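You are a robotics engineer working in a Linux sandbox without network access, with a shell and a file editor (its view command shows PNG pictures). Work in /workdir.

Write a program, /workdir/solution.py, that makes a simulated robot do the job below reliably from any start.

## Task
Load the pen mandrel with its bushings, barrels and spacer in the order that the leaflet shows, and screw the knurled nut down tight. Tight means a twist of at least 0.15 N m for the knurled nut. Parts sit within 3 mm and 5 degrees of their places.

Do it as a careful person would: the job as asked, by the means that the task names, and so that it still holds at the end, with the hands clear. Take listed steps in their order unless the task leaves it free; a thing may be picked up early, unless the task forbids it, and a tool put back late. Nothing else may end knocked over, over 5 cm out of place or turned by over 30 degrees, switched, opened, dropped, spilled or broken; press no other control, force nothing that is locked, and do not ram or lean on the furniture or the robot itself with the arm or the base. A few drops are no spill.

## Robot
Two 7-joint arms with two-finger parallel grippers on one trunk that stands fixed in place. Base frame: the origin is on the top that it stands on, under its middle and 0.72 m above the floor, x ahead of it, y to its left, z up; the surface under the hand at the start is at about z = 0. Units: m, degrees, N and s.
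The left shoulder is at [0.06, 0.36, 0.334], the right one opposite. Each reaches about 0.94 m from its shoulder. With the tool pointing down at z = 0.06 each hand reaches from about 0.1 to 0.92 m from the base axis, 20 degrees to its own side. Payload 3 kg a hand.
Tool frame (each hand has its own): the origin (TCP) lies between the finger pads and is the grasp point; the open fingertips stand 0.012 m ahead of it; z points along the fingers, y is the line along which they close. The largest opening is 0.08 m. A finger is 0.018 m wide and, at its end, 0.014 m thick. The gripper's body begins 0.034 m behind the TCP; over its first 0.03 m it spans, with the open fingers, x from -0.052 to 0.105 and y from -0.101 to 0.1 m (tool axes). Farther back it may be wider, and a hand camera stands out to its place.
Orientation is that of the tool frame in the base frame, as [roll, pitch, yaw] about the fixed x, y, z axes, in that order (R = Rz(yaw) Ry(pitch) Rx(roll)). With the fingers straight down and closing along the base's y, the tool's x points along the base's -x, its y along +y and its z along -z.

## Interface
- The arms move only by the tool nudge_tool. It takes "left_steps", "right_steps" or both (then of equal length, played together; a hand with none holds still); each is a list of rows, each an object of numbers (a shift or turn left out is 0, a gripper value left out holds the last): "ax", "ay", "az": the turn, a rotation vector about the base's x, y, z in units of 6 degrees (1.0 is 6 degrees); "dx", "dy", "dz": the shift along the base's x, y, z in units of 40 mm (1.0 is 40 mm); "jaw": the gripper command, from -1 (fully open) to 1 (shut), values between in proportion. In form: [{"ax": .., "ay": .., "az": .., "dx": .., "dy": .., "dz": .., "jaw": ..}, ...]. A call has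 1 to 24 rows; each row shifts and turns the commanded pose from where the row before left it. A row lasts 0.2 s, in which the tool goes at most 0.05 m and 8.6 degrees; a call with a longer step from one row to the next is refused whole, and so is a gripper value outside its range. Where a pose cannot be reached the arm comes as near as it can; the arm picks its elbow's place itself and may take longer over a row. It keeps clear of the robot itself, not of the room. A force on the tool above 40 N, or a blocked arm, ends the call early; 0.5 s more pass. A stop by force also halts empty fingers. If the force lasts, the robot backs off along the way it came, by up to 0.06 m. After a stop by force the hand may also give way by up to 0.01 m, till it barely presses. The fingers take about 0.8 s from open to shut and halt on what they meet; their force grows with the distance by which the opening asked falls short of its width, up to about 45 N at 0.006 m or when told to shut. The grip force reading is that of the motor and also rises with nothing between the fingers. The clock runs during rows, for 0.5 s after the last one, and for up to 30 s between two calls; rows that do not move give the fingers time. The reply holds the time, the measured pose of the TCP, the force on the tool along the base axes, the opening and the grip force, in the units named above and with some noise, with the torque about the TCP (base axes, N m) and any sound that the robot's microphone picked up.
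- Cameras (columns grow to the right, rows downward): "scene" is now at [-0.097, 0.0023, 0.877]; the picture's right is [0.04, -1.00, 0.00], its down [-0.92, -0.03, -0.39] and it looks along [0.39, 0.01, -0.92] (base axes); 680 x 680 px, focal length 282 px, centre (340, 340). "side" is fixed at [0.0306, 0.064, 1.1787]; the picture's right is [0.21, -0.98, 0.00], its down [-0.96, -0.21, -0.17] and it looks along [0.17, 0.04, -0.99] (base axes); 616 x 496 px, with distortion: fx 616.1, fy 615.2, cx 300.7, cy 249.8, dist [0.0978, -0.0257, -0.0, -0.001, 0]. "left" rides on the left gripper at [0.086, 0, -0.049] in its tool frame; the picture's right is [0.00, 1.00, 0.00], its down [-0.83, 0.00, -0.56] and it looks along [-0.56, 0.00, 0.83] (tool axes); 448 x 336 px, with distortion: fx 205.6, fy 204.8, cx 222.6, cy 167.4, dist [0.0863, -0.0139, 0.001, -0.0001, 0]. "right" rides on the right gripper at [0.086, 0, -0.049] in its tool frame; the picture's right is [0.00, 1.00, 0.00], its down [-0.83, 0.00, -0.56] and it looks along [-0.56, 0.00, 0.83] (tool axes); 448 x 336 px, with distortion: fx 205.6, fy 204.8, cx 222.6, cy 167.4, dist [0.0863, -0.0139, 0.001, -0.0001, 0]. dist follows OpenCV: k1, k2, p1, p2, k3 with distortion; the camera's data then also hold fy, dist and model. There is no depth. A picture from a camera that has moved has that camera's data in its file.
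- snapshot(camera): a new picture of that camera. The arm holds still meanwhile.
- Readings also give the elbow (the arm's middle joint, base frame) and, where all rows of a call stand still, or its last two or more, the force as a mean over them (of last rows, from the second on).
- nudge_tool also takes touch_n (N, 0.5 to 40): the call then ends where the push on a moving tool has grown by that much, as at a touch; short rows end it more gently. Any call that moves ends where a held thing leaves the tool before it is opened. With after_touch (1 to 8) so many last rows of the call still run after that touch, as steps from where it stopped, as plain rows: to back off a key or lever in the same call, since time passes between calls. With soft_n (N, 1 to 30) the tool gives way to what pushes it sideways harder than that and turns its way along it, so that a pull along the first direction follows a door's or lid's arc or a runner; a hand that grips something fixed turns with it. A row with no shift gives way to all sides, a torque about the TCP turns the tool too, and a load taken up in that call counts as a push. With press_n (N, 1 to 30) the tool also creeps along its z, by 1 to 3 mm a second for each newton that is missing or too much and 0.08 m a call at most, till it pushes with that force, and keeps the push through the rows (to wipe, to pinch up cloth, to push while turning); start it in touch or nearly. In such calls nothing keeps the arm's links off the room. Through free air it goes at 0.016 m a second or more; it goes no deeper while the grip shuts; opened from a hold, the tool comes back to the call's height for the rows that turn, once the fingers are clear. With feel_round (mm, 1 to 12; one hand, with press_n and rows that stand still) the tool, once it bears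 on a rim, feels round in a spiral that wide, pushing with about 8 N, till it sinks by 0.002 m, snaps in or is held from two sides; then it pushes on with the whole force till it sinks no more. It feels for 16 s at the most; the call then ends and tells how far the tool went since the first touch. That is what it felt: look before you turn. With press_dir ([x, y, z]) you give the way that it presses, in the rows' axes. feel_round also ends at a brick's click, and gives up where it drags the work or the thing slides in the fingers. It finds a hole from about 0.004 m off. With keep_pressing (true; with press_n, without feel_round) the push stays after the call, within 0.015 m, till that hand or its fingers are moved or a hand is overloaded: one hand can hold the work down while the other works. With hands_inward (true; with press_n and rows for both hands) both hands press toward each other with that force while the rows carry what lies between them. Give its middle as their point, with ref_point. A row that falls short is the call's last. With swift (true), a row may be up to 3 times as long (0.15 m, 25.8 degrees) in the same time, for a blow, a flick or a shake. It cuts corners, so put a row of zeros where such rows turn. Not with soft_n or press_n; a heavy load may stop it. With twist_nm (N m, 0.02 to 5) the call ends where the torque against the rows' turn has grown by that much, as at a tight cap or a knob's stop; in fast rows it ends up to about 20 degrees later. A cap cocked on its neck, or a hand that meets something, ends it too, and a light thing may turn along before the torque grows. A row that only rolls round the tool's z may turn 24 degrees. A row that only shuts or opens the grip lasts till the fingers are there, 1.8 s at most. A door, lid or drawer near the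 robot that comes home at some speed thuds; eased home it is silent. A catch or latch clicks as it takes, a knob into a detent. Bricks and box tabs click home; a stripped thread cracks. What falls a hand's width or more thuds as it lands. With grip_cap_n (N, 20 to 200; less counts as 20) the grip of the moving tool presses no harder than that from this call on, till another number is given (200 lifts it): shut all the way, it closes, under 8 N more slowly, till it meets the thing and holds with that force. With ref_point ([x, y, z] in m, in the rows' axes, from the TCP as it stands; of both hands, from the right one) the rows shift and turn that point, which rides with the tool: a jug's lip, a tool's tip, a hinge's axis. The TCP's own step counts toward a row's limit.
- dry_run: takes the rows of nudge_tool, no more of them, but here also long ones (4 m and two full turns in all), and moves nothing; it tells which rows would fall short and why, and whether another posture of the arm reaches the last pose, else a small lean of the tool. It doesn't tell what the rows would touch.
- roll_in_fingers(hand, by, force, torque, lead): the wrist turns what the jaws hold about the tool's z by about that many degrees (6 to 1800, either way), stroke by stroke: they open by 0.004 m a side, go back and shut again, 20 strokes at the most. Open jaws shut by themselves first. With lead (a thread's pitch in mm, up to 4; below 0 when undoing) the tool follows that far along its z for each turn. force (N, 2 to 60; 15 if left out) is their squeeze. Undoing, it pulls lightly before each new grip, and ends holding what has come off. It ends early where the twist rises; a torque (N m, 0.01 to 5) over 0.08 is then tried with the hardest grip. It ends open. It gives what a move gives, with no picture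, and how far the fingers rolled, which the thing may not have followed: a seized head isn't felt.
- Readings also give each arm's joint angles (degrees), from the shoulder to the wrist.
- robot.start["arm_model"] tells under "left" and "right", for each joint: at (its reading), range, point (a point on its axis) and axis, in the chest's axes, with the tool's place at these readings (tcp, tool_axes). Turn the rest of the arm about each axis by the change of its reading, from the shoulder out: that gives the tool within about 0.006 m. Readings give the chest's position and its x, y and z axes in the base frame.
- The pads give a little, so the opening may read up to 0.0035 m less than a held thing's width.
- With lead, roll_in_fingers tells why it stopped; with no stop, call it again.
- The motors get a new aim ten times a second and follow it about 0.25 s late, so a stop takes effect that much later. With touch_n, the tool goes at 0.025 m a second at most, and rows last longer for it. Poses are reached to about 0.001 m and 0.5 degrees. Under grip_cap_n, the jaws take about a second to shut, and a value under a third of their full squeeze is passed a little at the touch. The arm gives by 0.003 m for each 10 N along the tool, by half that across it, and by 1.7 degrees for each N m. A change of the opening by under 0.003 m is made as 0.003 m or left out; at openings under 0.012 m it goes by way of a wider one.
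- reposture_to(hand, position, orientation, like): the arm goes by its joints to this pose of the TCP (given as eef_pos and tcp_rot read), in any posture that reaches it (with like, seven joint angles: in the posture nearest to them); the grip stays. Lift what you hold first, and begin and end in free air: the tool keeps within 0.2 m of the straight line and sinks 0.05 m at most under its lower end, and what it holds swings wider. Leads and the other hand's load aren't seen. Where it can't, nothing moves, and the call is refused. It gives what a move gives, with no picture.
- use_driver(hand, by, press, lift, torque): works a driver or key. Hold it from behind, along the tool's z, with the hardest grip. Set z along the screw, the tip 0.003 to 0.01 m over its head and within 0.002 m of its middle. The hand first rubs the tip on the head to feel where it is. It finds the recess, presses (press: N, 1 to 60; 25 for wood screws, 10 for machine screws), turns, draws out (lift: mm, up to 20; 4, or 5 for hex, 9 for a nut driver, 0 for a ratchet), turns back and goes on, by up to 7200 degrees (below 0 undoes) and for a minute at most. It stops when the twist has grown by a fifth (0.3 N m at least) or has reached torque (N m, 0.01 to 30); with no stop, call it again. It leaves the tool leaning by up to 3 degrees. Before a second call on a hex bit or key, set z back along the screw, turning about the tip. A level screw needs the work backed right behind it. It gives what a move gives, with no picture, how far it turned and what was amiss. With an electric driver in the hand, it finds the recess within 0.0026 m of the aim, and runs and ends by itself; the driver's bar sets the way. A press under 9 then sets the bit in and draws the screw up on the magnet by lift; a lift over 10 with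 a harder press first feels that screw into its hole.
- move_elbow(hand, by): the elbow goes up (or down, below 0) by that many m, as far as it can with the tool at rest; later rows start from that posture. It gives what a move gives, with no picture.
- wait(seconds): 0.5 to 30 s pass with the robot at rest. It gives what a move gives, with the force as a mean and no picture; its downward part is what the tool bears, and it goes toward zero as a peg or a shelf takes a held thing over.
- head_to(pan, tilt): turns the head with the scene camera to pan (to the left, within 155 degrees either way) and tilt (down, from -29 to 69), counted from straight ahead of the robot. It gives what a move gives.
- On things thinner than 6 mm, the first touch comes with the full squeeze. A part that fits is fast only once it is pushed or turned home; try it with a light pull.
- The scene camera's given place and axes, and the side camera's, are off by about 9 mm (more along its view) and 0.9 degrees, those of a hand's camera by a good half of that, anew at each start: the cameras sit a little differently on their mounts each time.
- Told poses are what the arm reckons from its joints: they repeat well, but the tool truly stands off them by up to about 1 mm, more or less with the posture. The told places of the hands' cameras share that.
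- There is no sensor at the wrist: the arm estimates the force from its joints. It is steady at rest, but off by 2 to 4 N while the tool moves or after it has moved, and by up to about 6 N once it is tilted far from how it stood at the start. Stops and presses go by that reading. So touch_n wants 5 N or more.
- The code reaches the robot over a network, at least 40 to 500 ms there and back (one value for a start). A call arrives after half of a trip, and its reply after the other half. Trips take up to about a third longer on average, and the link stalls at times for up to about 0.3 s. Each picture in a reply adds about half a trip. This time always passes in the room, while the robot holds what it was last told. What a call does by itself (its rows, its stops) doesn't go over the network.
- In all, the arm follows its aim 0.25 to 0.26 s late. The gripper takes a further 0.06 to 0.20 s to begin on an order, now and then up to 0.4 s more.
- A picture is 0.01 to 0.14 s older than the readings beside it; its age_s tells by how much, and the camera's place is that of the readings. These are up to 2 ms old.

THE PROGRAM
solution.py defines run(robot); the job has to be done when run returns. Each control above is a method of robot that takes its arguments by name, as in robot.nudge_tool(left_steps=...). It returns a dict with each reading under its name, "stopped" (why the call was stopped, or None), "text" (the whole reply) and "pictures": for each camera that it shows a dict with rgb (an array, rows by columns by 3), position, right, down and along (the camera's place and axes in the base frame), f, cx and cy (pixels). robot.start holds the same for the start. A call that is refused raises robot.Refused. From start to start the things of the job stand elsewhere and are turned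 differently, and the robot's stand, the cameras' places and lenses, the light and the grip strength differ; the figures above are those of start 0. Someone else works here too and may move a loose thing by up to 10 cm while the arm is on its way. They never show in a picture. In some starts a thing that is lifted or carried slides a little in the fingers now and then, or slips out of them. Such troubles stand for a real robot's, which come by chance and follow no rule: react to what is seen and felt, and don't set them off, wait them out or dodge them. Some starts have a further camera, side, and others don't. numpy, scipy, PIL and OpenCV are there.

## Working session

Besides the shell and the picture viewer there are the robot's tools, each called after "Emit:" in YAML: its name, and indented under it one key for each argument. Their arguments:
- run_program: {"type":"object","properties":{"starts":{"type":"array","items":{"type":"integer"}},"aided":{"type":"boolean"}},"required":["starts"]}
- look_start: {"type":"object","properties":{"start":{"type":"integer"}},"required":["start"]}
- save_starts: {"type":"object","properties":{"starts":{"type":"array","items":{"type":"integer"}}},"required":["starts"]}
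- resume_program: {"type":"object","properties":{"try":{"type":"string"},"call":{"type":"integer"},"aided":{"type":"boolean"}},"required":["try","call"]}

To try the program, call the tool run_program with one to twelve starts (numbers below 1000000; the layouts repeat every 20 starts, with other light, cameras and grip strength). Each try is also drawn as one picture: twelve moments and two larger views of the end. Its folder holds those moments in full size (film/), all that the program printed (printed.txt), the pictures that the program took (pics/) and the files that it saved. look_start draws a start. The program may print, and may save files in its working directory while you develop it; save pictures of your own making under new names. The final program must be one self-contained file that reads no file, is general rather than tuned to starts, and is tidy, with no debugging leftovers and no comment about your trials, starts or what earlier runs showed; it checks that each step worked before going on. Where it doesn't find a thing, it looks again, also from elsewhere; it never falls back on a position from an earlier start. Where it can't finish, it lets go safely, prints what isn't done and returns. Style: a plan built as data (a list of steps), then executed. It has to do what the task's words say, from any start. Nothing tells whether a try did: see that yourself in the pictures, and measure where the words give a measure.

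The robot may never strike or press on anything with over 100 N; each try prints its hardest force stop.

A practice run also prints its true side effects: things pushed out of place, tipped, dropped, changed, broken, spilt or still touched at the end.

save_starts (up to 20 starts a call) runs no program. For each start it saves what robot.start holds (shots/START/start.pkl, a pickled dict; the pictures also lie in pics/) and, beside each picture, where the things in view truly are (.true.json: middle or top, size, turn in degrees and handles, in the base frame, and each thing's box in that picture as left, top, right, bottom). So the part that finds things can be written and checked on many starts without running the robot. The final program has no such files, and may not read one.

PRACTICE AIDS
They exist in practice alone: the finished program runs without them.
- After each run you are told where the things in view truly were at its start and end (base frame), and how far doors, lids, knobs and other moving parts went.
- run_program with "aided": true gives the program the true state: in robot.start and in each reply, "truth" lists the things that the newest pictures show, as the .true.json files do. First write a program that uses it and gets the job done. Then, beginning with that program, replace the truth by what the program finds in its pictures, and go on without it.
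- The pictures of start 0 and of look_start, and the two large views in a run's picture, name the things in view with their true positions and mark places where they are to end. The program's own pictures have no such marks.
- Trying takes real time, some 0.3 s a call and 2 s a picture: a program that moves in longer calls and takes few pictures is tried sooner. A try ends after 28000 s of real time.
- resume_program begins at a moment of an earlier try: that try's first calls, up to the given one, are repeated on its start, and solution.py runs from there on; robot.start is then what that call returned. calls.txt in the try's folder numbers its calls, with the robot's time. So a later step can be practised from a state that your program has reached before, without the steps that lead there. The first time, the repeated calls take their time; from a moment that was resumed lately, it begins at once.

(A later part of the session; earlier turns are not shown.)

View /workdir/dev/m0.png

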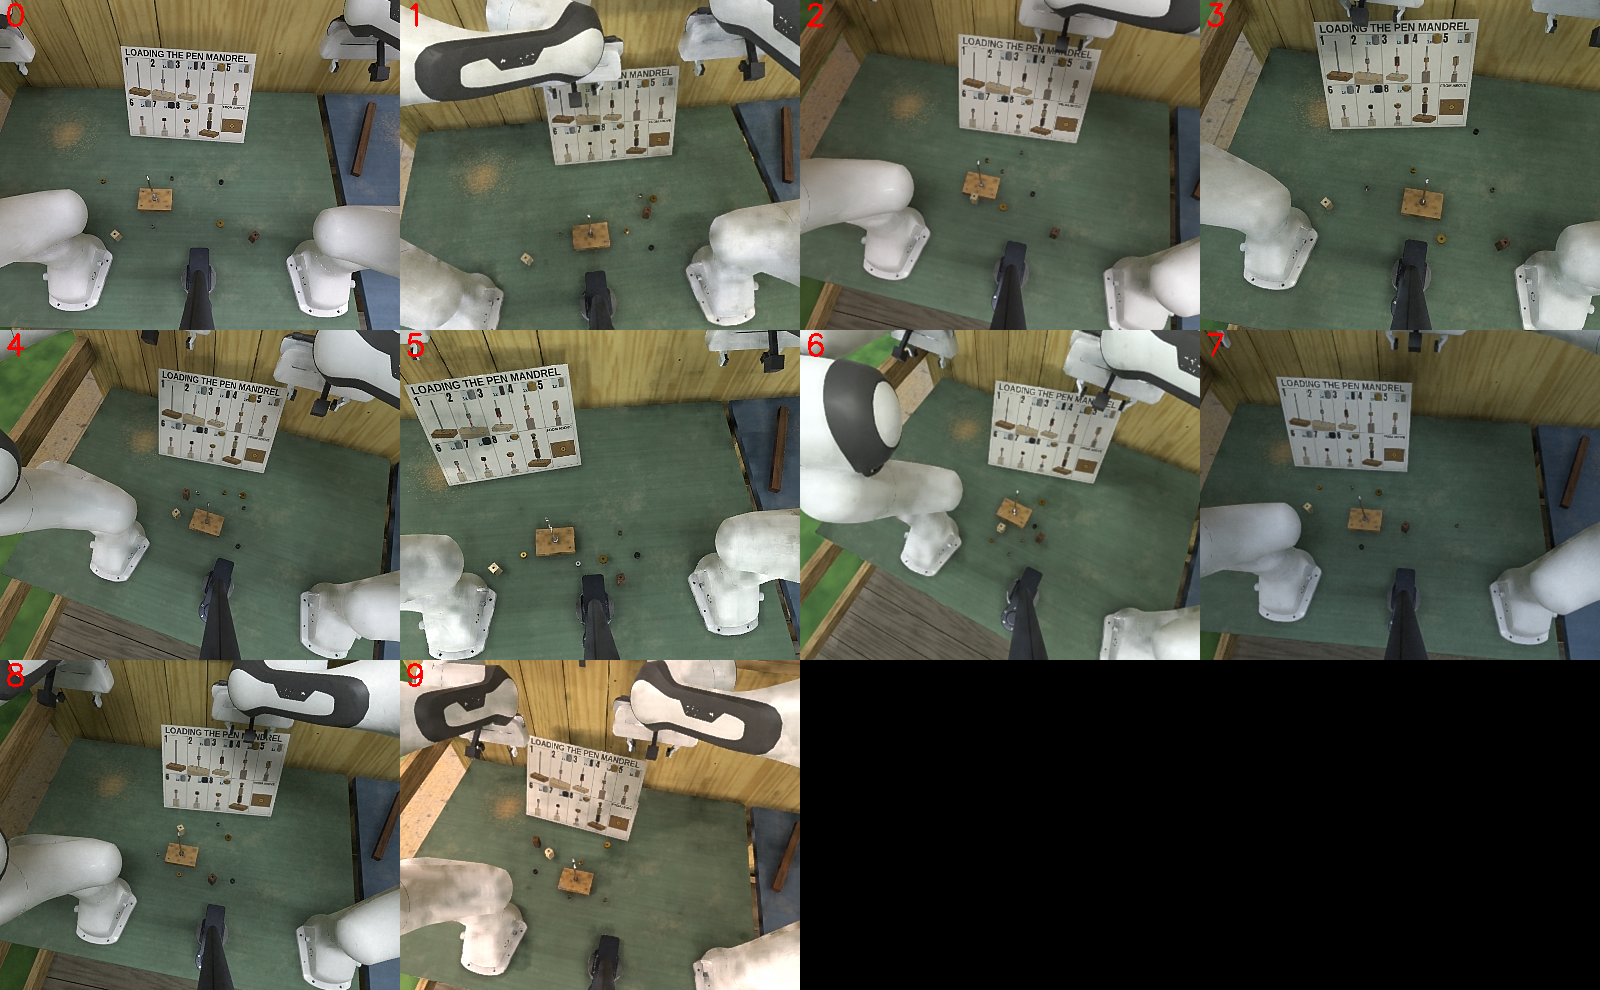

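View /workdir/dev/m1.png

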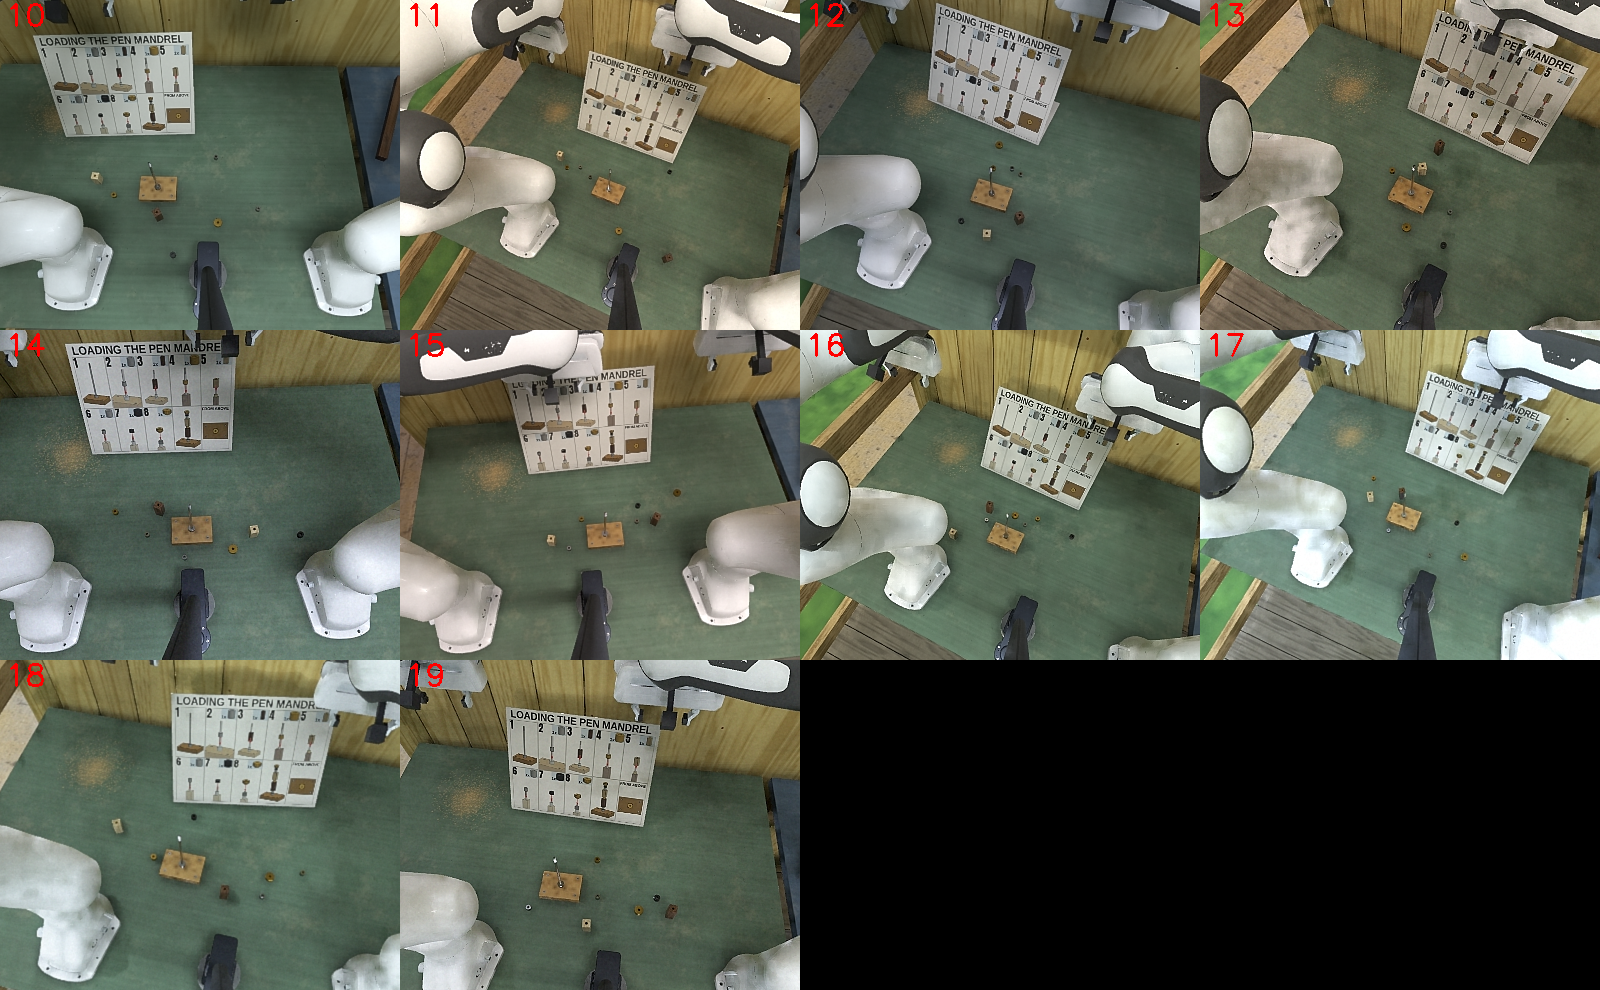

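```bash
cd /workdir; cat > dev/leaf.py <<'E'
import pickle, cv2, numpy as np, json
def proj(c,P):
    d=np.atleast_2d(P)-c['position']
    x=d@c['right']/(d@c['along']); y=d@c['down']/(d@c['along'])
    if 'dist' in c:
        k1,k2,p1,p2,k3=c['dist']; r2=x*x+y*y; g=1+k1*r2+k2*r2*r2+k3*r2**3
        x,y=x*g+2*p1*x*y+p2*(r2+2*x*x), y*g+p1*(r2+2*y*y)+2*p2*x*y
    return np.c_[c['f']*x+c['cx'],c.get('fy',c['f'])*y+c['cy']]
ims=[]
for s in range(20):
    d=pickle.load(open(f'shots/{s}/start.pkl','rb'))
    t=json.load(open(f'shots/{s}/pics/000_scene.true.json'))
    L=[x for x in t['things'] if 'leaflet' in x['name']]
    print(s,L, d['pictures']['side']['position'], d['pictures']['side']['f'])
    if L and 'box' in L[0]:
        b=L[0]['box']; im=d['pictures']['scene']['rgb'][b[1]:b[3],b[0]:b[2]]
        im=cv2.resize(im,(500,400),interpolation=cv2.INTER_CUBIC);cv2.putText(im,str(s),(5,25),0,1,(255,0,0),2); ims.append(im)
while len(ims)%4: ims.append(ims[0]*0)
cv2.imwrite('dev/m0.png',np.vstack([np.hstack(ims[i:i+4]) for i in range(0,len(ims),4)])[:,:,::-1])
E
python3 dev/leaf.py
```

```text
0 [] [0.0306 0.064  1.1787] 616.1
1 [{'name': 'pen mandrel leaflet', 'centre': [0.571, -0.113, 0.133], 'size': [0.42, 0.193, 0.265], 'yaw': -91.0, 'tilt': 0, 'foot_top_z': [0.0, 0.265], 'box': [283, 216, 420, 315]}] [ 0.03   -0.12    1.0531] 668.7
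2 [{'name': 'pen mandrel leaflet', 'centre': [0.568, 0.081, 0.133], 'size': [0.42, 0.193, 0.265], 'yaw': -86.0, 'tilt': 0, 'foot_top_z': [0.0, 0.265], 'box': [299, 184, 442, 293]}] [-0.0306  0.3525  1.057 ] 594.5
3 [{'name': 'pen mandrel leaflet', 'centre': [0.533, 0.129, 0.133], 'size': [0.42, 0.193, 0.265], 'yaw': -79.0, 'tilt': 0, 'foot_top_z': [0.0, 0.265], 'box': [254, 169, 419, 279]}] [ 0.2584 -0.636   0.788 ] 609.8
4 [{'name': 'pen mandrel leaflet', 'centre': [0.538, 0.175, 0.133], 'size': [0.42, 0.193, 0.265], 'yaw': -84.0, 'tilt': 0, 'foot_top_z': [0.0, 0.265], 'box': [299, 188, 428, 293]}] [ 0.0465 -0.0056  1.0228] 615.7
5 [{'name': 'pen mandrel leaflet', 'centre': [0.53, 0.228, 0.133], 'size': [0.42, 0.193, 0.265], 'yaw': -84.0, 'tilt': 0, 'foot_top_z': [0.0, 0.265], 'box': [144, 183, 321, 306]}] [-0.0287  0.0834  1.1654] 650.5
6 [{'name': 'pen mandrel leaflet', 'centre': [0.546, 0.158, 0.133], 'size': [0.42, 0.193, 0.265], 'yaw': -75.0, 'tilt': 0, 'foot_top_z': [0.0, 0.265], 'box': [328, 200, 462, 303]}] [ 0.2439 -0.4929  0.7346] 660.5
7 [] [-0.0926  0.0877  1.0701] 603.1
8 [{'name': 'pen mandrel leaflet', 'centre': [0.554, 0.062, 0.133], 'size': [0.42, 0.193, 0.265], 'yaw': -86.0, 'tilt': 0, 'foot_top_z': [0.0, 0.265], 'box': [301, 214, 430, 307]}] [-0.1035 -0.2775  0.9114] 525.4
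9 [{'name': 'pen mandrel leaflet', 'centre': [0.568, 0.199, 0.133], 'size': [0.42, 0.193, 0.265], 'yaw': -95.0, 'tilt': 0, 'foot_top_z': [0.0, 0.265], 'box': [266, 226, 388, 331]}] [-0.0032  0.1149  1.031 ] 599.6
10 [{'name': 'pen mandrel leaflet', 'centre': [0.536, 0.259, 0.133], 'size': [0.42, 0.193, 0.265], 'yaw': -88.0, 'tilt': 0, 'foot_top_z': [0.0, 0.265], 'box': [173, 182, 335, 287]}] [0.2146 0.0245 1.1065] 668.7
11 [{'name': 'pen mandrel leaflet', 'centre': [0.56, 0.173, 0.133], 'size': [0.42, 0.193, 0.265], 'yaw': -90.0, 'tilt': 0, 'foot_top_z': [0.0, 0.265], 'box': [317, 201, 447, 313]}] [ 0.3457 -0.3875  0.8632] 659.7
12 [{'name': 'pen mandrel leaflet', 'centre': [0.593, 0.26, 0.133], 'size': [0.42, 0.193, 0.265], 'yaw': -98.0, 'tilt': 0, 'foot_top_z': [0.0, 0.265], 'box': [268, 153, 412, 295]}] [-0.0019  0.038   1.0002] 668.7
13 [{'name': 'pen mandrel leaflet', 'centre': [0.611, 0.08, 0.133], 'size': [0.42, 0.193, 0.265], 'yaw': -93.0, 'tilt': 0, 'foot_top_z': [0.0, 0.265], 'box': [347, 159, 528, 315]}] [0.0594 0.9601 0.6806] 555.4
14 [{'name': 'pen mandrel leaflet', 'centre': [0.552, 0.079, 0.133], 'size': [0.42, 0.193, 0.265], 'yaw': -91.0, 'tilt': 0, 'foot_top_z': [0.0, 0.265], 'box': [205, 160, 376, 274]}] [0.0998 0.085  1.1448] 648.4
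15 [{'name': 'pen mandrel leaflet', 'centre': [0.548, -0.023, 0.133], 'size': [0.42, 0.193, 0.265], 'yaw': -89.0, 'tilt': 0, 'foot_top_z': [0.0, 0.265], 'box': [247, 186, 395, 294]}] [-0.0402 -0.2659  1.0488] 636.7
16 [{'name': 'pen mandrel leaflet', 'centre': [0.578, 0.154, 0.133], 'size': [0.42, 0.193, 0.265], 'yaw': -94.0, 'tilt': 0, 'foot_top_z': [0.0, 0.265], 'box': [321, 206, 453, 330]}] [0.0159 0.0978 1.0284] 668.7
17 [{'name': 'pen mandrel leaflet', 'centre': [0.6, 0.035, 0.133], 'size': [0.42, 0.193, 0.265], 'yaw': -96.0, 'tilt': 0, 'foot_top_z': [0.0, 0.265], 'box': [345, 191, 491, 315]}] [0.0664 0.1581 1.1102] 638.6
18 [{'name': 'pen mandrel leaflet', 'centre': [0.584, 0.04, 0.133], 'size': [0.42, 0.193, 0.265], 'yaw': -80.0, 'tilt': 0, 'foot_top_z': [0.0, 0.265], 'box': [311, 183, 473, 297]}] [0.0588 0.0118 1.0573] 627.3
19 [{'name': 'pen mandrel leaflet', 'centre': [0.584, 0.141, 0.133], 'size': [0.42, 0.193, 0.265], 'yaw': -92.0, 'tilt': 0, 'foot_top_z': [0.0, 0.265], 'box': [246, 197, 400, 317]}] [0.5877 0.8356 0.502 ] 598.1
```

View /workdir/dev/m0.png

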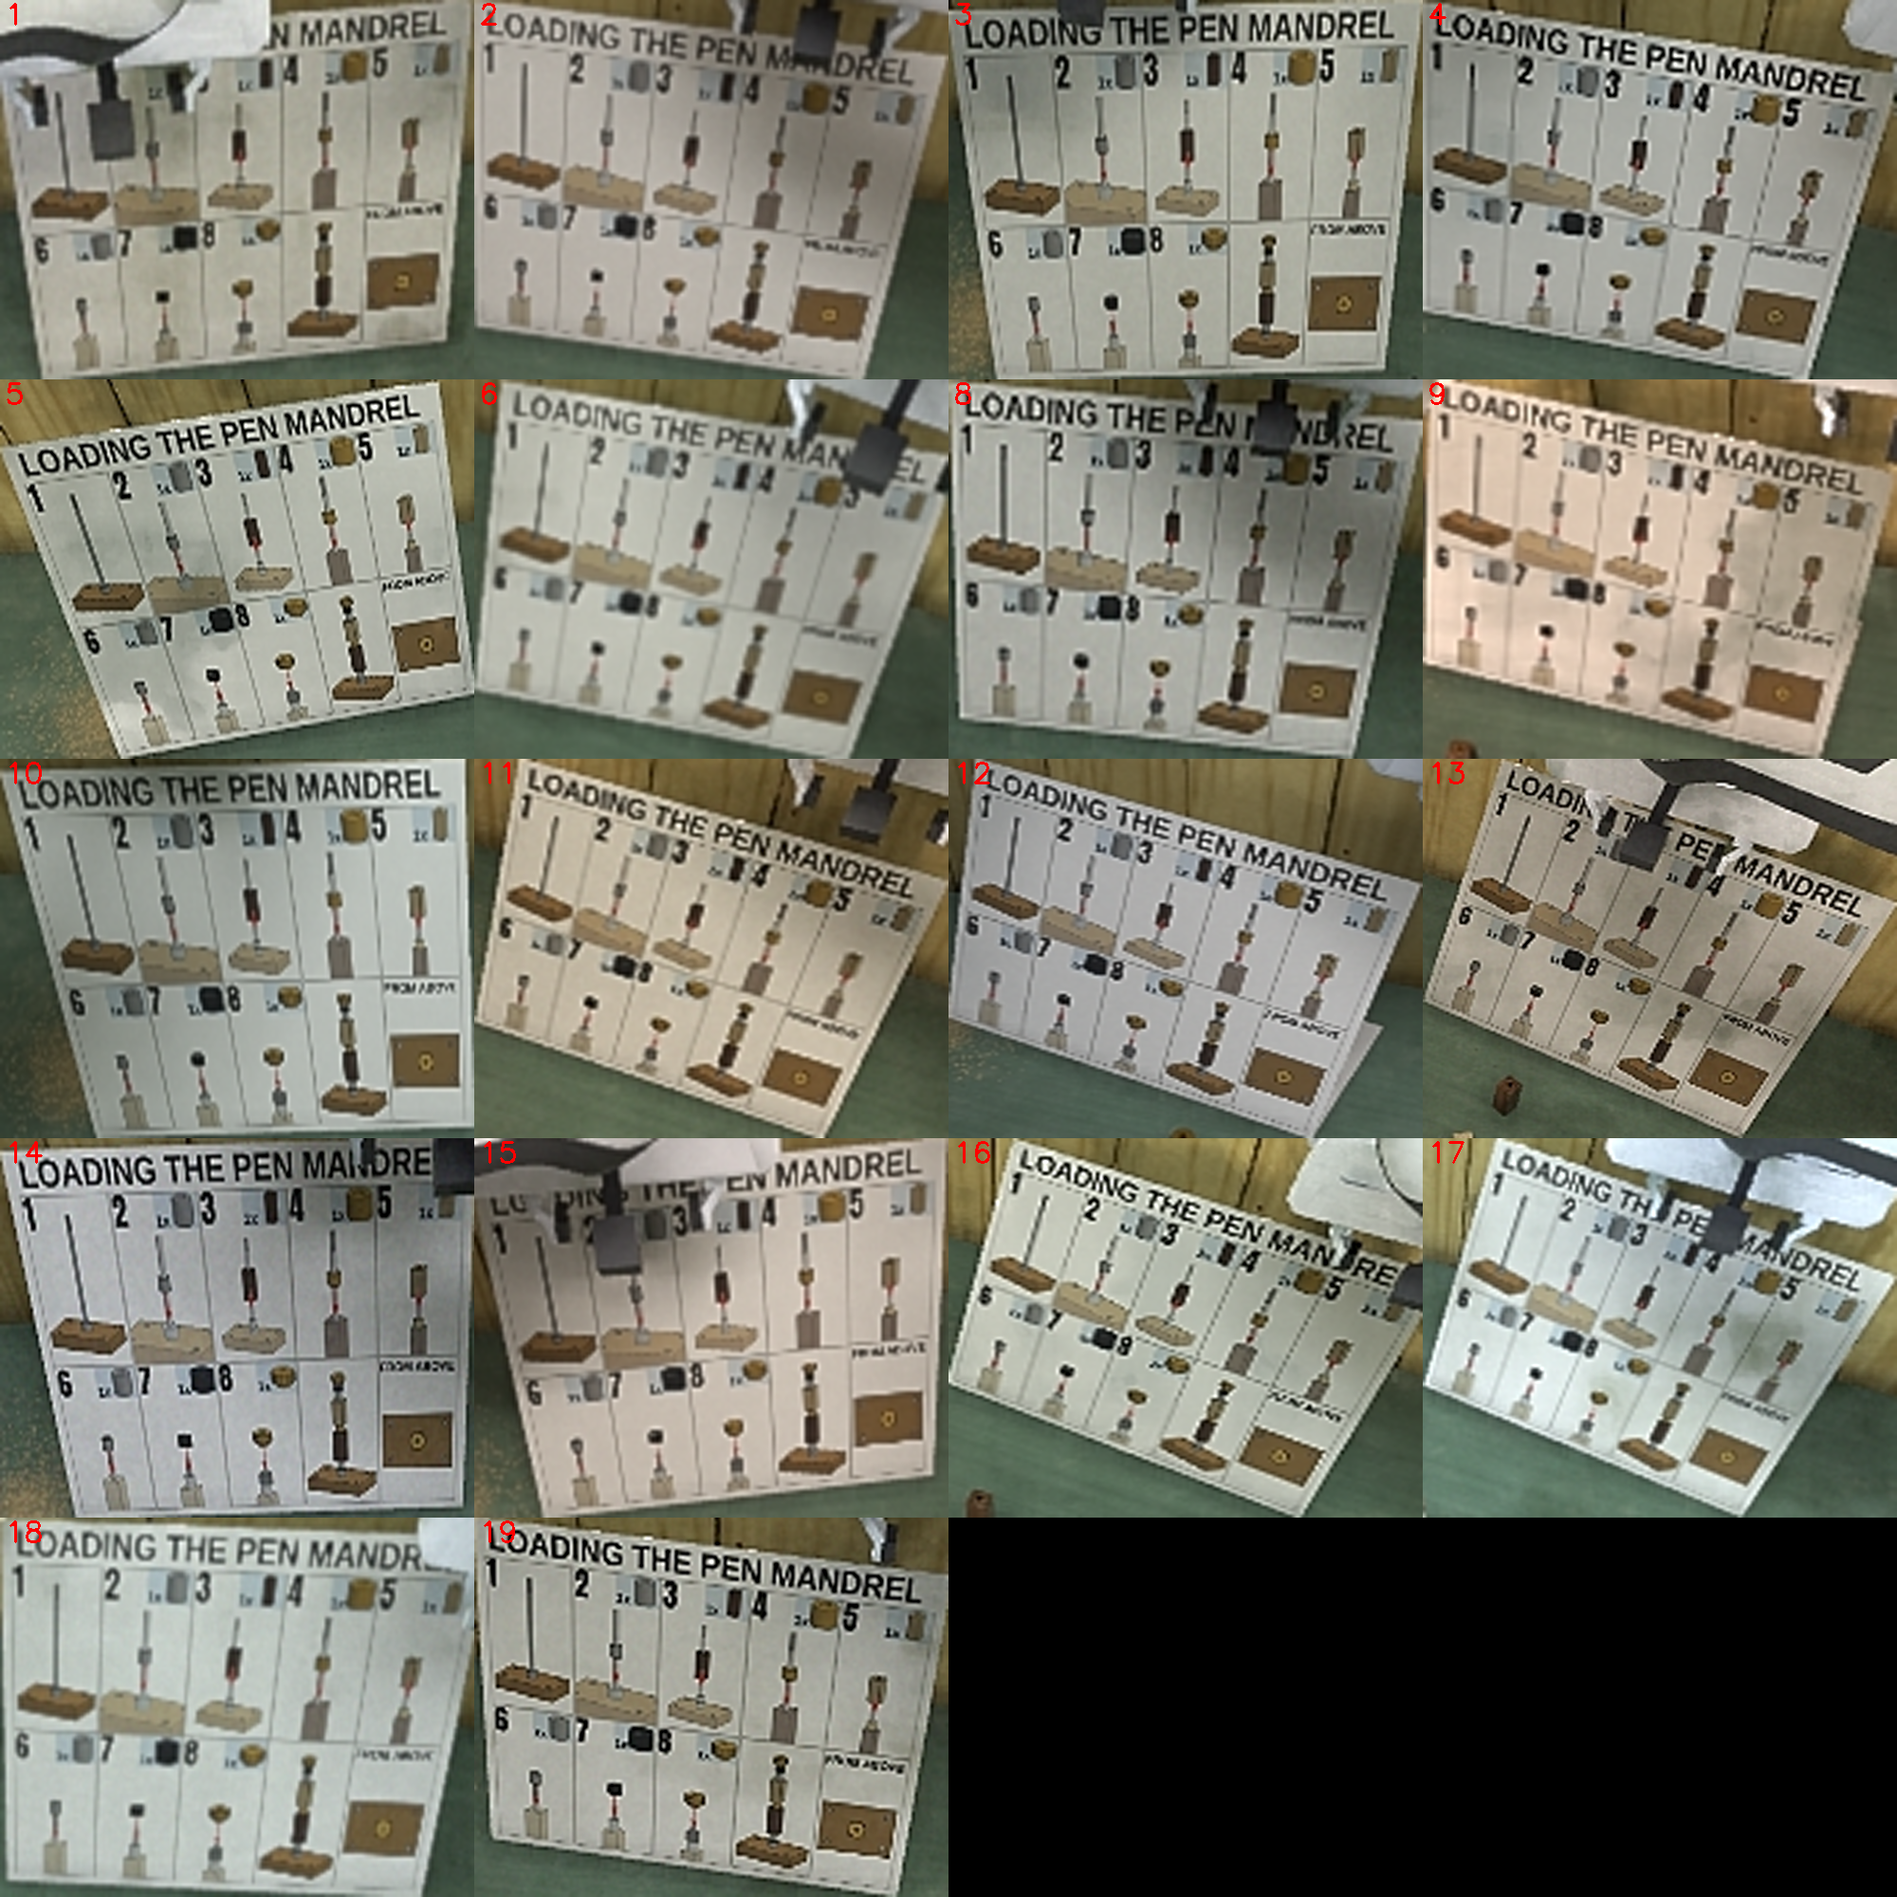

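```bash
cd /workdir; cat > dev/base.py <<'E'
import pickle, time
import numpy as np, cv2
from scipy.spatial.transform import Rotation as Rot

def pose_of(r,h):
    return np.array(r[h+'_eef_pos'],float), Rot.from_euler('xyz',r[h+'_tcp_rot'],degrees=True).as_matrix()
def down(yaw=0,tilt=0):
    # tool x points along -x at yaw 0; tilt>0 turns the camera toward straight down
    return (Rot.from_euler('z',yaw,degrees=True)*Rot.from_euler('y',180+tilt,degrees=True)).as_matrix()
class B:
    def __init__(s,robot):
        s.r=robot; s.last=robot.start; s.n=0; s.log=[]
    def rows(s,h,p,R,step=0.04,turn=8.0,jaw=None):
        p0,R0=pose_of(s.last,h)
        d=np.array(p)-p0; w=np.degrees(Rot.from_matrix(R@R0.T).as_rotvec())
        n=max(1,int(np.ceil(max(np.linalg.norm(d)/step,np.linalg.norm(w)/turn))))
        row=dict(zip(['dx','dy','dz','ax','ay','az'],map(float,list(d/n/0.04)+list(w/n/6))))
        if jaw is not None: row['jaw']=jaw
        return [row]*n
    def go(s,h,p,R,step=0.04,turn=8.0,jaw=None,**kw):
        rows=s.rows(h,p,R,step,turn,jaw)
        for i in range(0,len(rows),24):
            s.last=s.r.nudge_tool(**{h+'_steps':rows[i:i+24]},**kw)
            if s.last['stopped']: break
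        p1,R1=pose_of(s.last,h)
        print('go',h,np.round(p,4),'err mm',np.round((p1-p)*1e3,1),'deg',np.round(np.degrees(Rot.from_matrix(R1@R.T).as_rotvec()),2),s.last['stopped'],s.last[h+'_joint angles'],s.last[h+'_contact_force'],list(s.last.get('pictures',{})),s.last['clock'])
        return s.last
    def snap(s,cam,tag=''):
        r=s.r.snapshot(camera=cam); 
        s.log.append((tag,cam,r)); 
        return r
    def save(s):
        pickle.dump(s.log,open('log.pkl','wb'))
E
cat > dev/e1.py <<'E'
def run(robot):
    b=B(robot); h='left'
    r=b.go(h,[0.36,0.15,0.38],down(0)); print(r['text']); print(r.keys())
    r=b.snap(h); print(r['text']); print(r.keys())
    print(robot.dry_run(left_steps=b.rows(h,[0.1,0.3,0.05],down(0),step=0.1,turn=30)))
    b.go(h,[0.40,0.15,0.30],down(0,-25)); b.snap(h,'leaf')
    b.go(h,[0.42,0.0,0.16],down(0,-25)); b.snap(h,'leaf')
    b.go(h,[0.36,0.05,0.30],down(0)); b.snap(h)
    b.go(h,[0.30,0.13,0.32],down(-30,20)); b.snap(h)
    b.go(h,[0.25,0.13,0.28],down(-45)); b.snap(h)
    b.go(h,[0.25,0.13,0.24],down(-45)); b.snap(h)
    b.go(h,[0.25,0.13,0.30],down(-45))
    b.go(h,[0.325,-0.069,0.30],down(-45)); b.snap(h)
    b.go(h,[0.325,-0.069,0.10],down(-45)); b.snap(h)
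    b.go(h,[0.325,-0.069,0.04],down(-45)); b.snap(h)
    b.go(h,[0.325,-0.069,0.30],down(-45))
    b.go(h,[0.317,0.338,0.30],down(0))
    b.go(h,[0.317,0.338,0.10],down(0)); b.snap(h)
    b.go(h,[0.317,0.338,0.04],down(0)); b.snap(h)
    b.go(h,[0.317,0.338,0.30],down(0))
    b.go(h,[0.40,0.45,0.35],down(0))
    h='right'
    b.go(h,[0.174,-0.065,0.35],down(70)); b.snap(h)
    b.go(h,[0.174,-0.065,0.10],down(70)); b.snap(h)
    b.go(h,[0.174,-0.065,0.04],down(70)); b.snap(h)
    b.go(h,[0.174,-0.065,0.35],down(70))
    b.save()
E
cat dev/base.py dev/e1.py > solution.py
```

```text
(no output)
```

Emit:
run_program:
  starts: [0]
  aided: true

```text
start 0: the program ran to its end; ended at 39 s after 37 calls; force stops 0; side effects: none; picture: runs/002_start0/film.png
truly, at the start (base frame, m): steel bushing middle [0.161, 0.152, 0.007], turned -148.0 degrees; long walnut barrel middle [0.128, -0.167, 0.027], turned 45.0 degrees; brass bushing middle [0.317, 0.338, 0.006], turned -6.0 degrees; short maple barrel middle [0.124, 0.26, 0.021], turned -130.0 degrees; steel bushing middle [0.334, 0.101, 0.007], turned -31.0 degrees; mandrel spacer middle [0.325, -0.069, 0.006], turned 131.0 degrees; knurled nut middle [0.174, -0.065, 0.007], turned -161.0 degrees; ash turning square middle [0.655, -0.07, 0.62], turned -85.0 degrees
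truly, at the end (base frame, m): steel bushing middle [0.161, 0.152, 0.007], turned -148.0 degrees; long walnut barrel middle [0.128, -0.167, 0.027], turned 45.0 degrees; brass bushing middle [0.317, 0.338, 0.006], turned -6.0 degrees; short maple barrel middle [0.124, 0.26, 0.021], turned -130.0 degrees; steel bushing middle [0.334, 0.101, 0.007], turned -31.0 degrees; mandrel spacer middle [0.325, -0.069, 0.006], turned 131.0 degrees; knurled nut middle [0.174, -0.065, 0.007], turned -161.0 degrees
 [3.2, -30.1, 34.8, 142.4, 16.8, 84.4, -3.6] [-2.9, 2.6, -0.4] [] 9.7
go left [0.25 0.13 0.28] err mm [ 0.2 -0.6 -0.1] deg [-0.14  0.   -0.  ] None [17.7, -50.9, 33.5, 164.2, 28.4, 64.4, -17.8] [-0.4, 1.6, -0.9] [] 11.3
go left [0.25 0.13 0.24] err mm [-0.1  0.2 -0.4] deg [0.21 0.35 0.  ] None [18.2, -46.1, 36.5, 167.7, 31.0, 56.7, -17.9] [-1.0, 0.0, -0.5] [] 12.3
go left [0.25 0.13 0.3 ] err mm [-0.7  0.9  0.5] deg [-0.14 -0.    0.1 ] None [17.2, -53.0, 32.0, 162.3, 27.2, 68.4, -17.8] [-0.3, 0.3, -2.7] [] 13.5
go left [ 0.325 -0.069  0.3  ] err mm [ 0.  -0.7 -0.2] deg [0.07 0.21 0.2 ] None [-1.9, -9.9, 58.7, 129.3, 10.3, 56.5, 5.8] [-0.4, -0.2, -1.2] [] 15.3
go left [ 0.325 -0.069  0.1  ] err mm [ 0.2  0.2 -0.7] deg [ 0.21 -0.35  0.1 ] None [11.2, 24.3, 44.0, 134.8, -33.7, 31.7, 37.2] [0.1, 1.9, -1.5] [] 17.1
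go left [ 0.325 -0.069  0.04 ] err mm [ 0.  -0.3  0.7] deg [ 0.07  0.21 -0.3 ] None [17.3, 33.0, 35.8, 131.9, -43.7, 27.2, 43.6] [0.5, -0.7, 0.0] [] 18.3
go left [ 0.325 -0.069  0.3  ] err mm [-0.5 -0.4 -0.6] deg [-0.35 -0.35 -0.  ] None [-6.5, -12.3, 63.0, 129.9, 13.1, 55.9, 3.6] [-1.2, 1.3, 0.2] [] 20.4
go left [0.317 0.338 0.3  ] err mm [-0.3 -0.5  0.6] deg [-0.7 -0.   0.1] None [-13.8, -58.5, 18.1, 168.2, 17.1, 70.0, -10.1] [0.0, -0.5, 0.1] [] 23.2
go left [0.317 0.338 0.1  ] err mm [ 1.1  0.4 92.5] deg [ 0.2  0.1 -0. ] None [-44.0, -70.9, 64.5, 173.7, 62.5, 73.6, -38.0] [-1.8, 1.9, 0.0] [] 24.9
go left [0.317 0.338 0.04 ] err mm [  0.9   0.5 152.1] deg [ 0.3  0.1 -0. ] None [-44.0, -70.9, 64.7, 173.7, 62.5, 73.6, -38.0] [-1.7, 1.4, -0.3] [] 25.8
go left [0.317 0.338 0.3  ] err mm [-0.9 -0.8  0.5] deg [0.3 0.  0. ] None [-44.5, -75.7, 43.9, 165.2, 42.1, 86.4, -34.2] [-2.4, 1.9, 1.0] [] 27.2
go left [0.4  0.45 0.35] err mm [ 1.1  0.6 -0.4] deg [-0.2  0.1  0. ] None [-63.4, -48.5, 41.0, 148.1, 30.7, 75.0, -42.4] [0.2, 1.7, -2.1] [] 28.8
go right [ 0.174 -0.065  0.35 ] err mm [-0.6 -0.7  0.2] deg [-0.1  -0.28 -0.2 ] None [42.0, -48.0, 23.4, 154.6, 17.7, 71.8, -17.4] [2.1, 0.8, -1.7] [] 31.8
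go right [ 0.174 -0.065  0.1  ] err mm [ 0.7 -0.3  0.9] deg [-0.03  0.22  0.2 ] None [35.4, -7.3, 38.4, 170.5, 17.6, 16.0, -13.5] [0.6, 1.8, -1.1] [] 34.0
go right [ 0.174 -0.065  0.04 ] err mm [-0.7  0.7 -0.6] deg [-0.03 -0.09  0.1 ] None [45.6, 12.2, 12.0, 165.4, -43.9, 3.8, 31.1] [1.7, -0.2, -1.0] [] 35.6
go right [ 0.174 -0.065  0.35 ] err mm [ 0.7 -0.6 -0.5] deg [-0.03 -0.09  0.1 ] None [38.5, -49.0, 26.1, 154.4, 20.2, 72.5, -20.1] [-0.2, 1.8, -0.6] [] 38.5
```

```bash
cd /workdir; ls runs/002_start0 runs/002_start0/pics | head -60; head -c 5000 runs/002_start0/printed.txt; head -8 runs/002_start0/calls.txt | cut -c1-300
cat > dev/show.py <<'E'
import sys,glob,cv2,numpy as np
def mont(ims,cols,out):
    h=max(i.shape[0] for i in ims); w=max(i.shape[1] for i in ims)
    ims=[cv2.copyMakeBorder(i,0,h-i.shape[0],0,w-i.shape[1],0) for i in ims]
    while len(ims)%cols: ims.append(ims[0]*0)
    cv2.imwrite(out,np.vstack([np.hstack(ims[i:i+cols]) for i in range(0,len(ims),cols)]))
if __name__=='__main__':
    ims=[]
    for f in sys.argv[2:]:
        im=cv2.imread(f); cv2.putText(im,f.split('/')[-1][:-4],(5,18),0,.6,(0,0,255),2); ims.append(im)
    mont(ims,int(sys.argv[1]),'dev/m0.png')
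E
python3 dev/show.py 4 $(ls runs/002_start0/pics/*.png | grep -v 000_ | tail -n +2 | head -16)
```

```text
runs/002_start0:
calls.txt
film
film.png
log.pkl
pics
printed.txt
solution.py

runs/002_start0/pics:
000_left.json
000_left.png
000_right.json
000_right.png
000_scene.json
000_scene.png
000_side.json
000_side.png
002_left.json
002_left.png
005_left.json
005_left.png
008_left.json
008_left.png
010_left.json
010_left.png
012_left.json
012_left.png
015_left.json
015_left.png
017_left.json
017_left.png
020_left.json
020_left.png
023_left.json
023_left.png
025_left.json
025_left.png
030_left.json
030_left.png
032_left.json
032_left.png
037_right.json
037_right.png
040_right.json
040_right.png
042_right.json
042_right.png
go left [0.36 0.15 0.38] err mm [-0.9  0.   0. ] deg [ 0.3  0.  -0. ] None [1.1, -39.8, 28.5, 143.8, 18.3, 73.2, 18.3] [1.4, -0.8, -1.2] [] 2.4
clock: 2.4
left_eef_pos: [0.3591, 0.15, 0.38]
left_tcp_rot: [179.7, 0.0, 180.0]
left_contact_force: [1.4, -0.8, -1.2]
left_torque: [0.19, 0.22, -0.12]
left_gripper_width: 0.08
left_finger_force: 0.1
left_joint angles: [1.1, -39.8, 28.5, 143.8, 18.3, 73.2, 18.3]
left_elbow: [-0.087, 0.323, 0.623]
right_eef_pos: [0.452, -0.36, 0.3899]
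right_tcp_rot: [-179.9, 0.1, -179.9]
right_contact_force: [0.0, 0.0, -0.1]
right_torque: [0.01, 0.0, 0.0]
right_gripper_width: 0.08
right_finger_force: 0.0
right_joint angles: [0.7, -29.8, -0.6, 139.6, -0.4, 70.1, 0.3]
right_elbow: [-0.0249, -0.3619, 0.6491]
left joints allow a turn about the tool's z of: [300.0, -130.0]
chest position: [-0.0001, 0.0, 0.3339]
chest axes: [[1.0, 0.0, 0.0], [0.0, 1.0, 0.0], [0.0, 0.0, 1.0]]
head pan, tilt: [2.0, 67.1]
dict_keys(['stopped', 'text', 'clock', 'left_eef_pos', 'left_tcp_rot', 'left_contact_force', 'left_torque', 'left_gripper_width', 'left_finger_force', 'left_joint angles', 'left_elbow', 'right_eef_pos', 'right_tcp_rot', 'right_contact_force', 'right_torque', 'right_gripper_width', 'right_finger_force', 'right_joint angles', 'right_elbow', "left joints allow a turn about the tool's z of", 'chest position', 'chest axes', 'head pan, tilt', 'truth', 'pictures'])
taken
dict_keys(['stopped', 'text', 'taken', 'truth', 'pictures'])
{'stopped': None, 'text': 'left hand would fall short: row 3, 4, 5 (row 3: joint 2, 4 at its end (1 is at the shoulder); short by 0.065 m and 0.0 degrees; no clear posture reaches the last pose from here)', 'left hand would fall short': 'row 3, 4, 5 (row 3: joint 2, 4 at its end (1 is at the shoulder); short by 0.065 m and 0.0 degrees; no clear posture reaches the last pose from here)', 'truth': [{'name': 'steel bushing', 'centre': [0.161, 0.152, 0.007], 'size': [0.013, 0.013, 0.014], 'yaw': -148.0, 'tilt': 0, 'foot_top_z': [0.0, 0.014]}, {'name': 'long walnut barrel', 'centre': [0.128, -0.167, 0.027], 'size': [0.021, 0.021, 0.053], 'yaw': 45.0, 'tilt': 0, 'foot_top_z': [0.0, 0.053]}, {'name': 'brass bushing', 'centre': [0.317, 0.338, 0.006], 'size': [0.016, 0.016, 0.012], 'yaw': -6.0, 'tilt': 0, 'foot_top_z':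 [0.0, 0.012]}, {'name': 'short maple barrel', 'centre': [0.124, 0.26, 0.021], 'size': [0.021, 0.021, 0.041], 'yaw': -130.0, 'tilt': 0, 'foot_top_z': [0.0, 0.041]}, {'name': 'steel bushing', 'centre': [0.334, 0.101, 0.007], 'size': [0.013, 0.013, 0.014], 'yaw': -31.0, 'tilt': 0, 'foot_top_z': [0.0, 0.014]}, {'name': 'mandrel spacer', 'centre': [0.325, -0.069, 0.006], 'size': [0.017, 0.017, 0.012], 'yaw': 131.0, 'tilt': 0, 'foot_top_z': [0.0, 0.012]}, {'name': 'knurled nut', 'centre': [0.174, -0.065, 0.007], 'size': [0.024, 0.024, 0.014], 'yaw': -161.0, 'tilt': 0, 'foot_top_z': [0.0, 0.014]}, {'name': 'cherry turning square', 'centre': [0.655, 0.18, 0.62], 'size': [0.04, 0.14, 0.04], 'yaw': -94.0, 'tilt': 0, 'foot_top_z': [0.6, 0.64]}, {'name': 'oak turning square', 'centre': [0.655, 0.1, 0.62], 'size': [0.04, 0.14, 0.04], 'yaw': -91.0, 'tilt': 0, 'foot_top_z': [0.6, 0.64]}, {'name': 'pen mandrel leaflet', 'centre': [0.594, 0.052, 0.133], 'size': [0.42, 0.193, 0.265], 'yaw': -93.0, 'tilt': 0, 'foot_top_z': [0.0, 0.265]}, {'name': 'cedar turning square', 'centre': [0.655, 0.01, 0.62], 'size': [0.04, 0.14, 0.04], 'yaw': -88.0, 'tilt': 0, 'foot_top_z': [0.6, 0.64]}, {'name': 'ash turning square', 'centre': [0.655, -0.07, 0.62], 'size': [0.04, 0.14, 0.04], 'yaw': -85.0, 'tilt': 0, 'foot_top_z': [0.6, 0.64]}], 'pictures': {}}
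go left [0.4  0.15 0.3 ] err mm [0.6 0.3 0.5] deg [-0.18  0.2   0.02] None [-0.2, -40.4, 39.7, 162.3, 19.7, 31.2, 21.5] [-2.1, -2.1, 0.8] [] 4.1
go left [0.42 0.   0.16] err mm [ 0.  -0.3 -0.1] deg [-0.09 -0.2  -0.04] None [-57.8, -23.7, 110.0, 146.3, 7.7, 10.6, 49.3] [-1.5, -1.3, 0.9] [] 6.1
go left [0.36 0.05 0.3 ] err mm [-1.   1.4 -1.2] deg [-0.2 -0.4 -0.3] None [-4.6, -27.5, 48.2, 142.6, 23.7, 58.3, 27.0] [-1.5, 1.5, -1.3] [] 7.9
go left [0.3  0.13 0.32] err mm [ 0.8 -0.5  0.7] deg [ 0.43 -0.01 -0.04] None [3.2, -30.1, 34.8, 142.4, 16.8, 84.4, -3.6] [-2.9, 2.6, -0.4] [] 9.7
go left [0.25 0.13 0.28] err mm [ 0.2 -0.6 -0.1] deg [-0.14  0.   -0.  ] None [17.7, -50.9, 33.5, 164.2, 28.4, 64.4, -17.8] [-0.4, 1.6, -0.9] [] 11.3
go left [0.25 0.13 0.24] err mm [-0.1  0.2 -0.4] deg [0.21 0.35 0.  ] None [18.2, -46.1, 36.5, 167.7, 31.0, 56.7, -17.9] [-1.0, 0.0, -0.5] [] 12.3
go left [0.25 0.13 0.3 ] err mm [-0.7  0.9  0.5] deg [-0.14 -0.    0.1 ] None [17.2, -53.0, 32.0, 162.3, 27.2, 68.4, -17.8] [-0.3, 0.3, -2.7] [] 13.5
go left [ 0.325 -0.069  0.3  ] err mm [ 0.  -0.7 -0.2] deg [0.07 0.21 0.2 ] None [-1.9, -9.9, 58.7, 129.3, 10.3, 56.5, 5.8] [-0.4, -0.2, -1.2] [] 15.3
go left [ 0.325 -0.069  0.1  ] err mm [ 0.2  0.2 -0.7] deg [ 0.21 -0.35  0.1 ] None [11.2, 24.3, 44.0, 134.8, -33.7, 31.7, 37.2] [0.1, 1.9, -1.5] [] 17.1
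go left [ 0.325 -0.069  0.04 ] err m1 2.4 s nudge_tool
2 2.5 s snapshot
3 2.7 s dry_run
4 4.1 s nudge_tool
5 4.2 s snapshot
6 6.1 s nudge_tool
7 6.2 s snapshot
8 7.9 s nudge_tool
```

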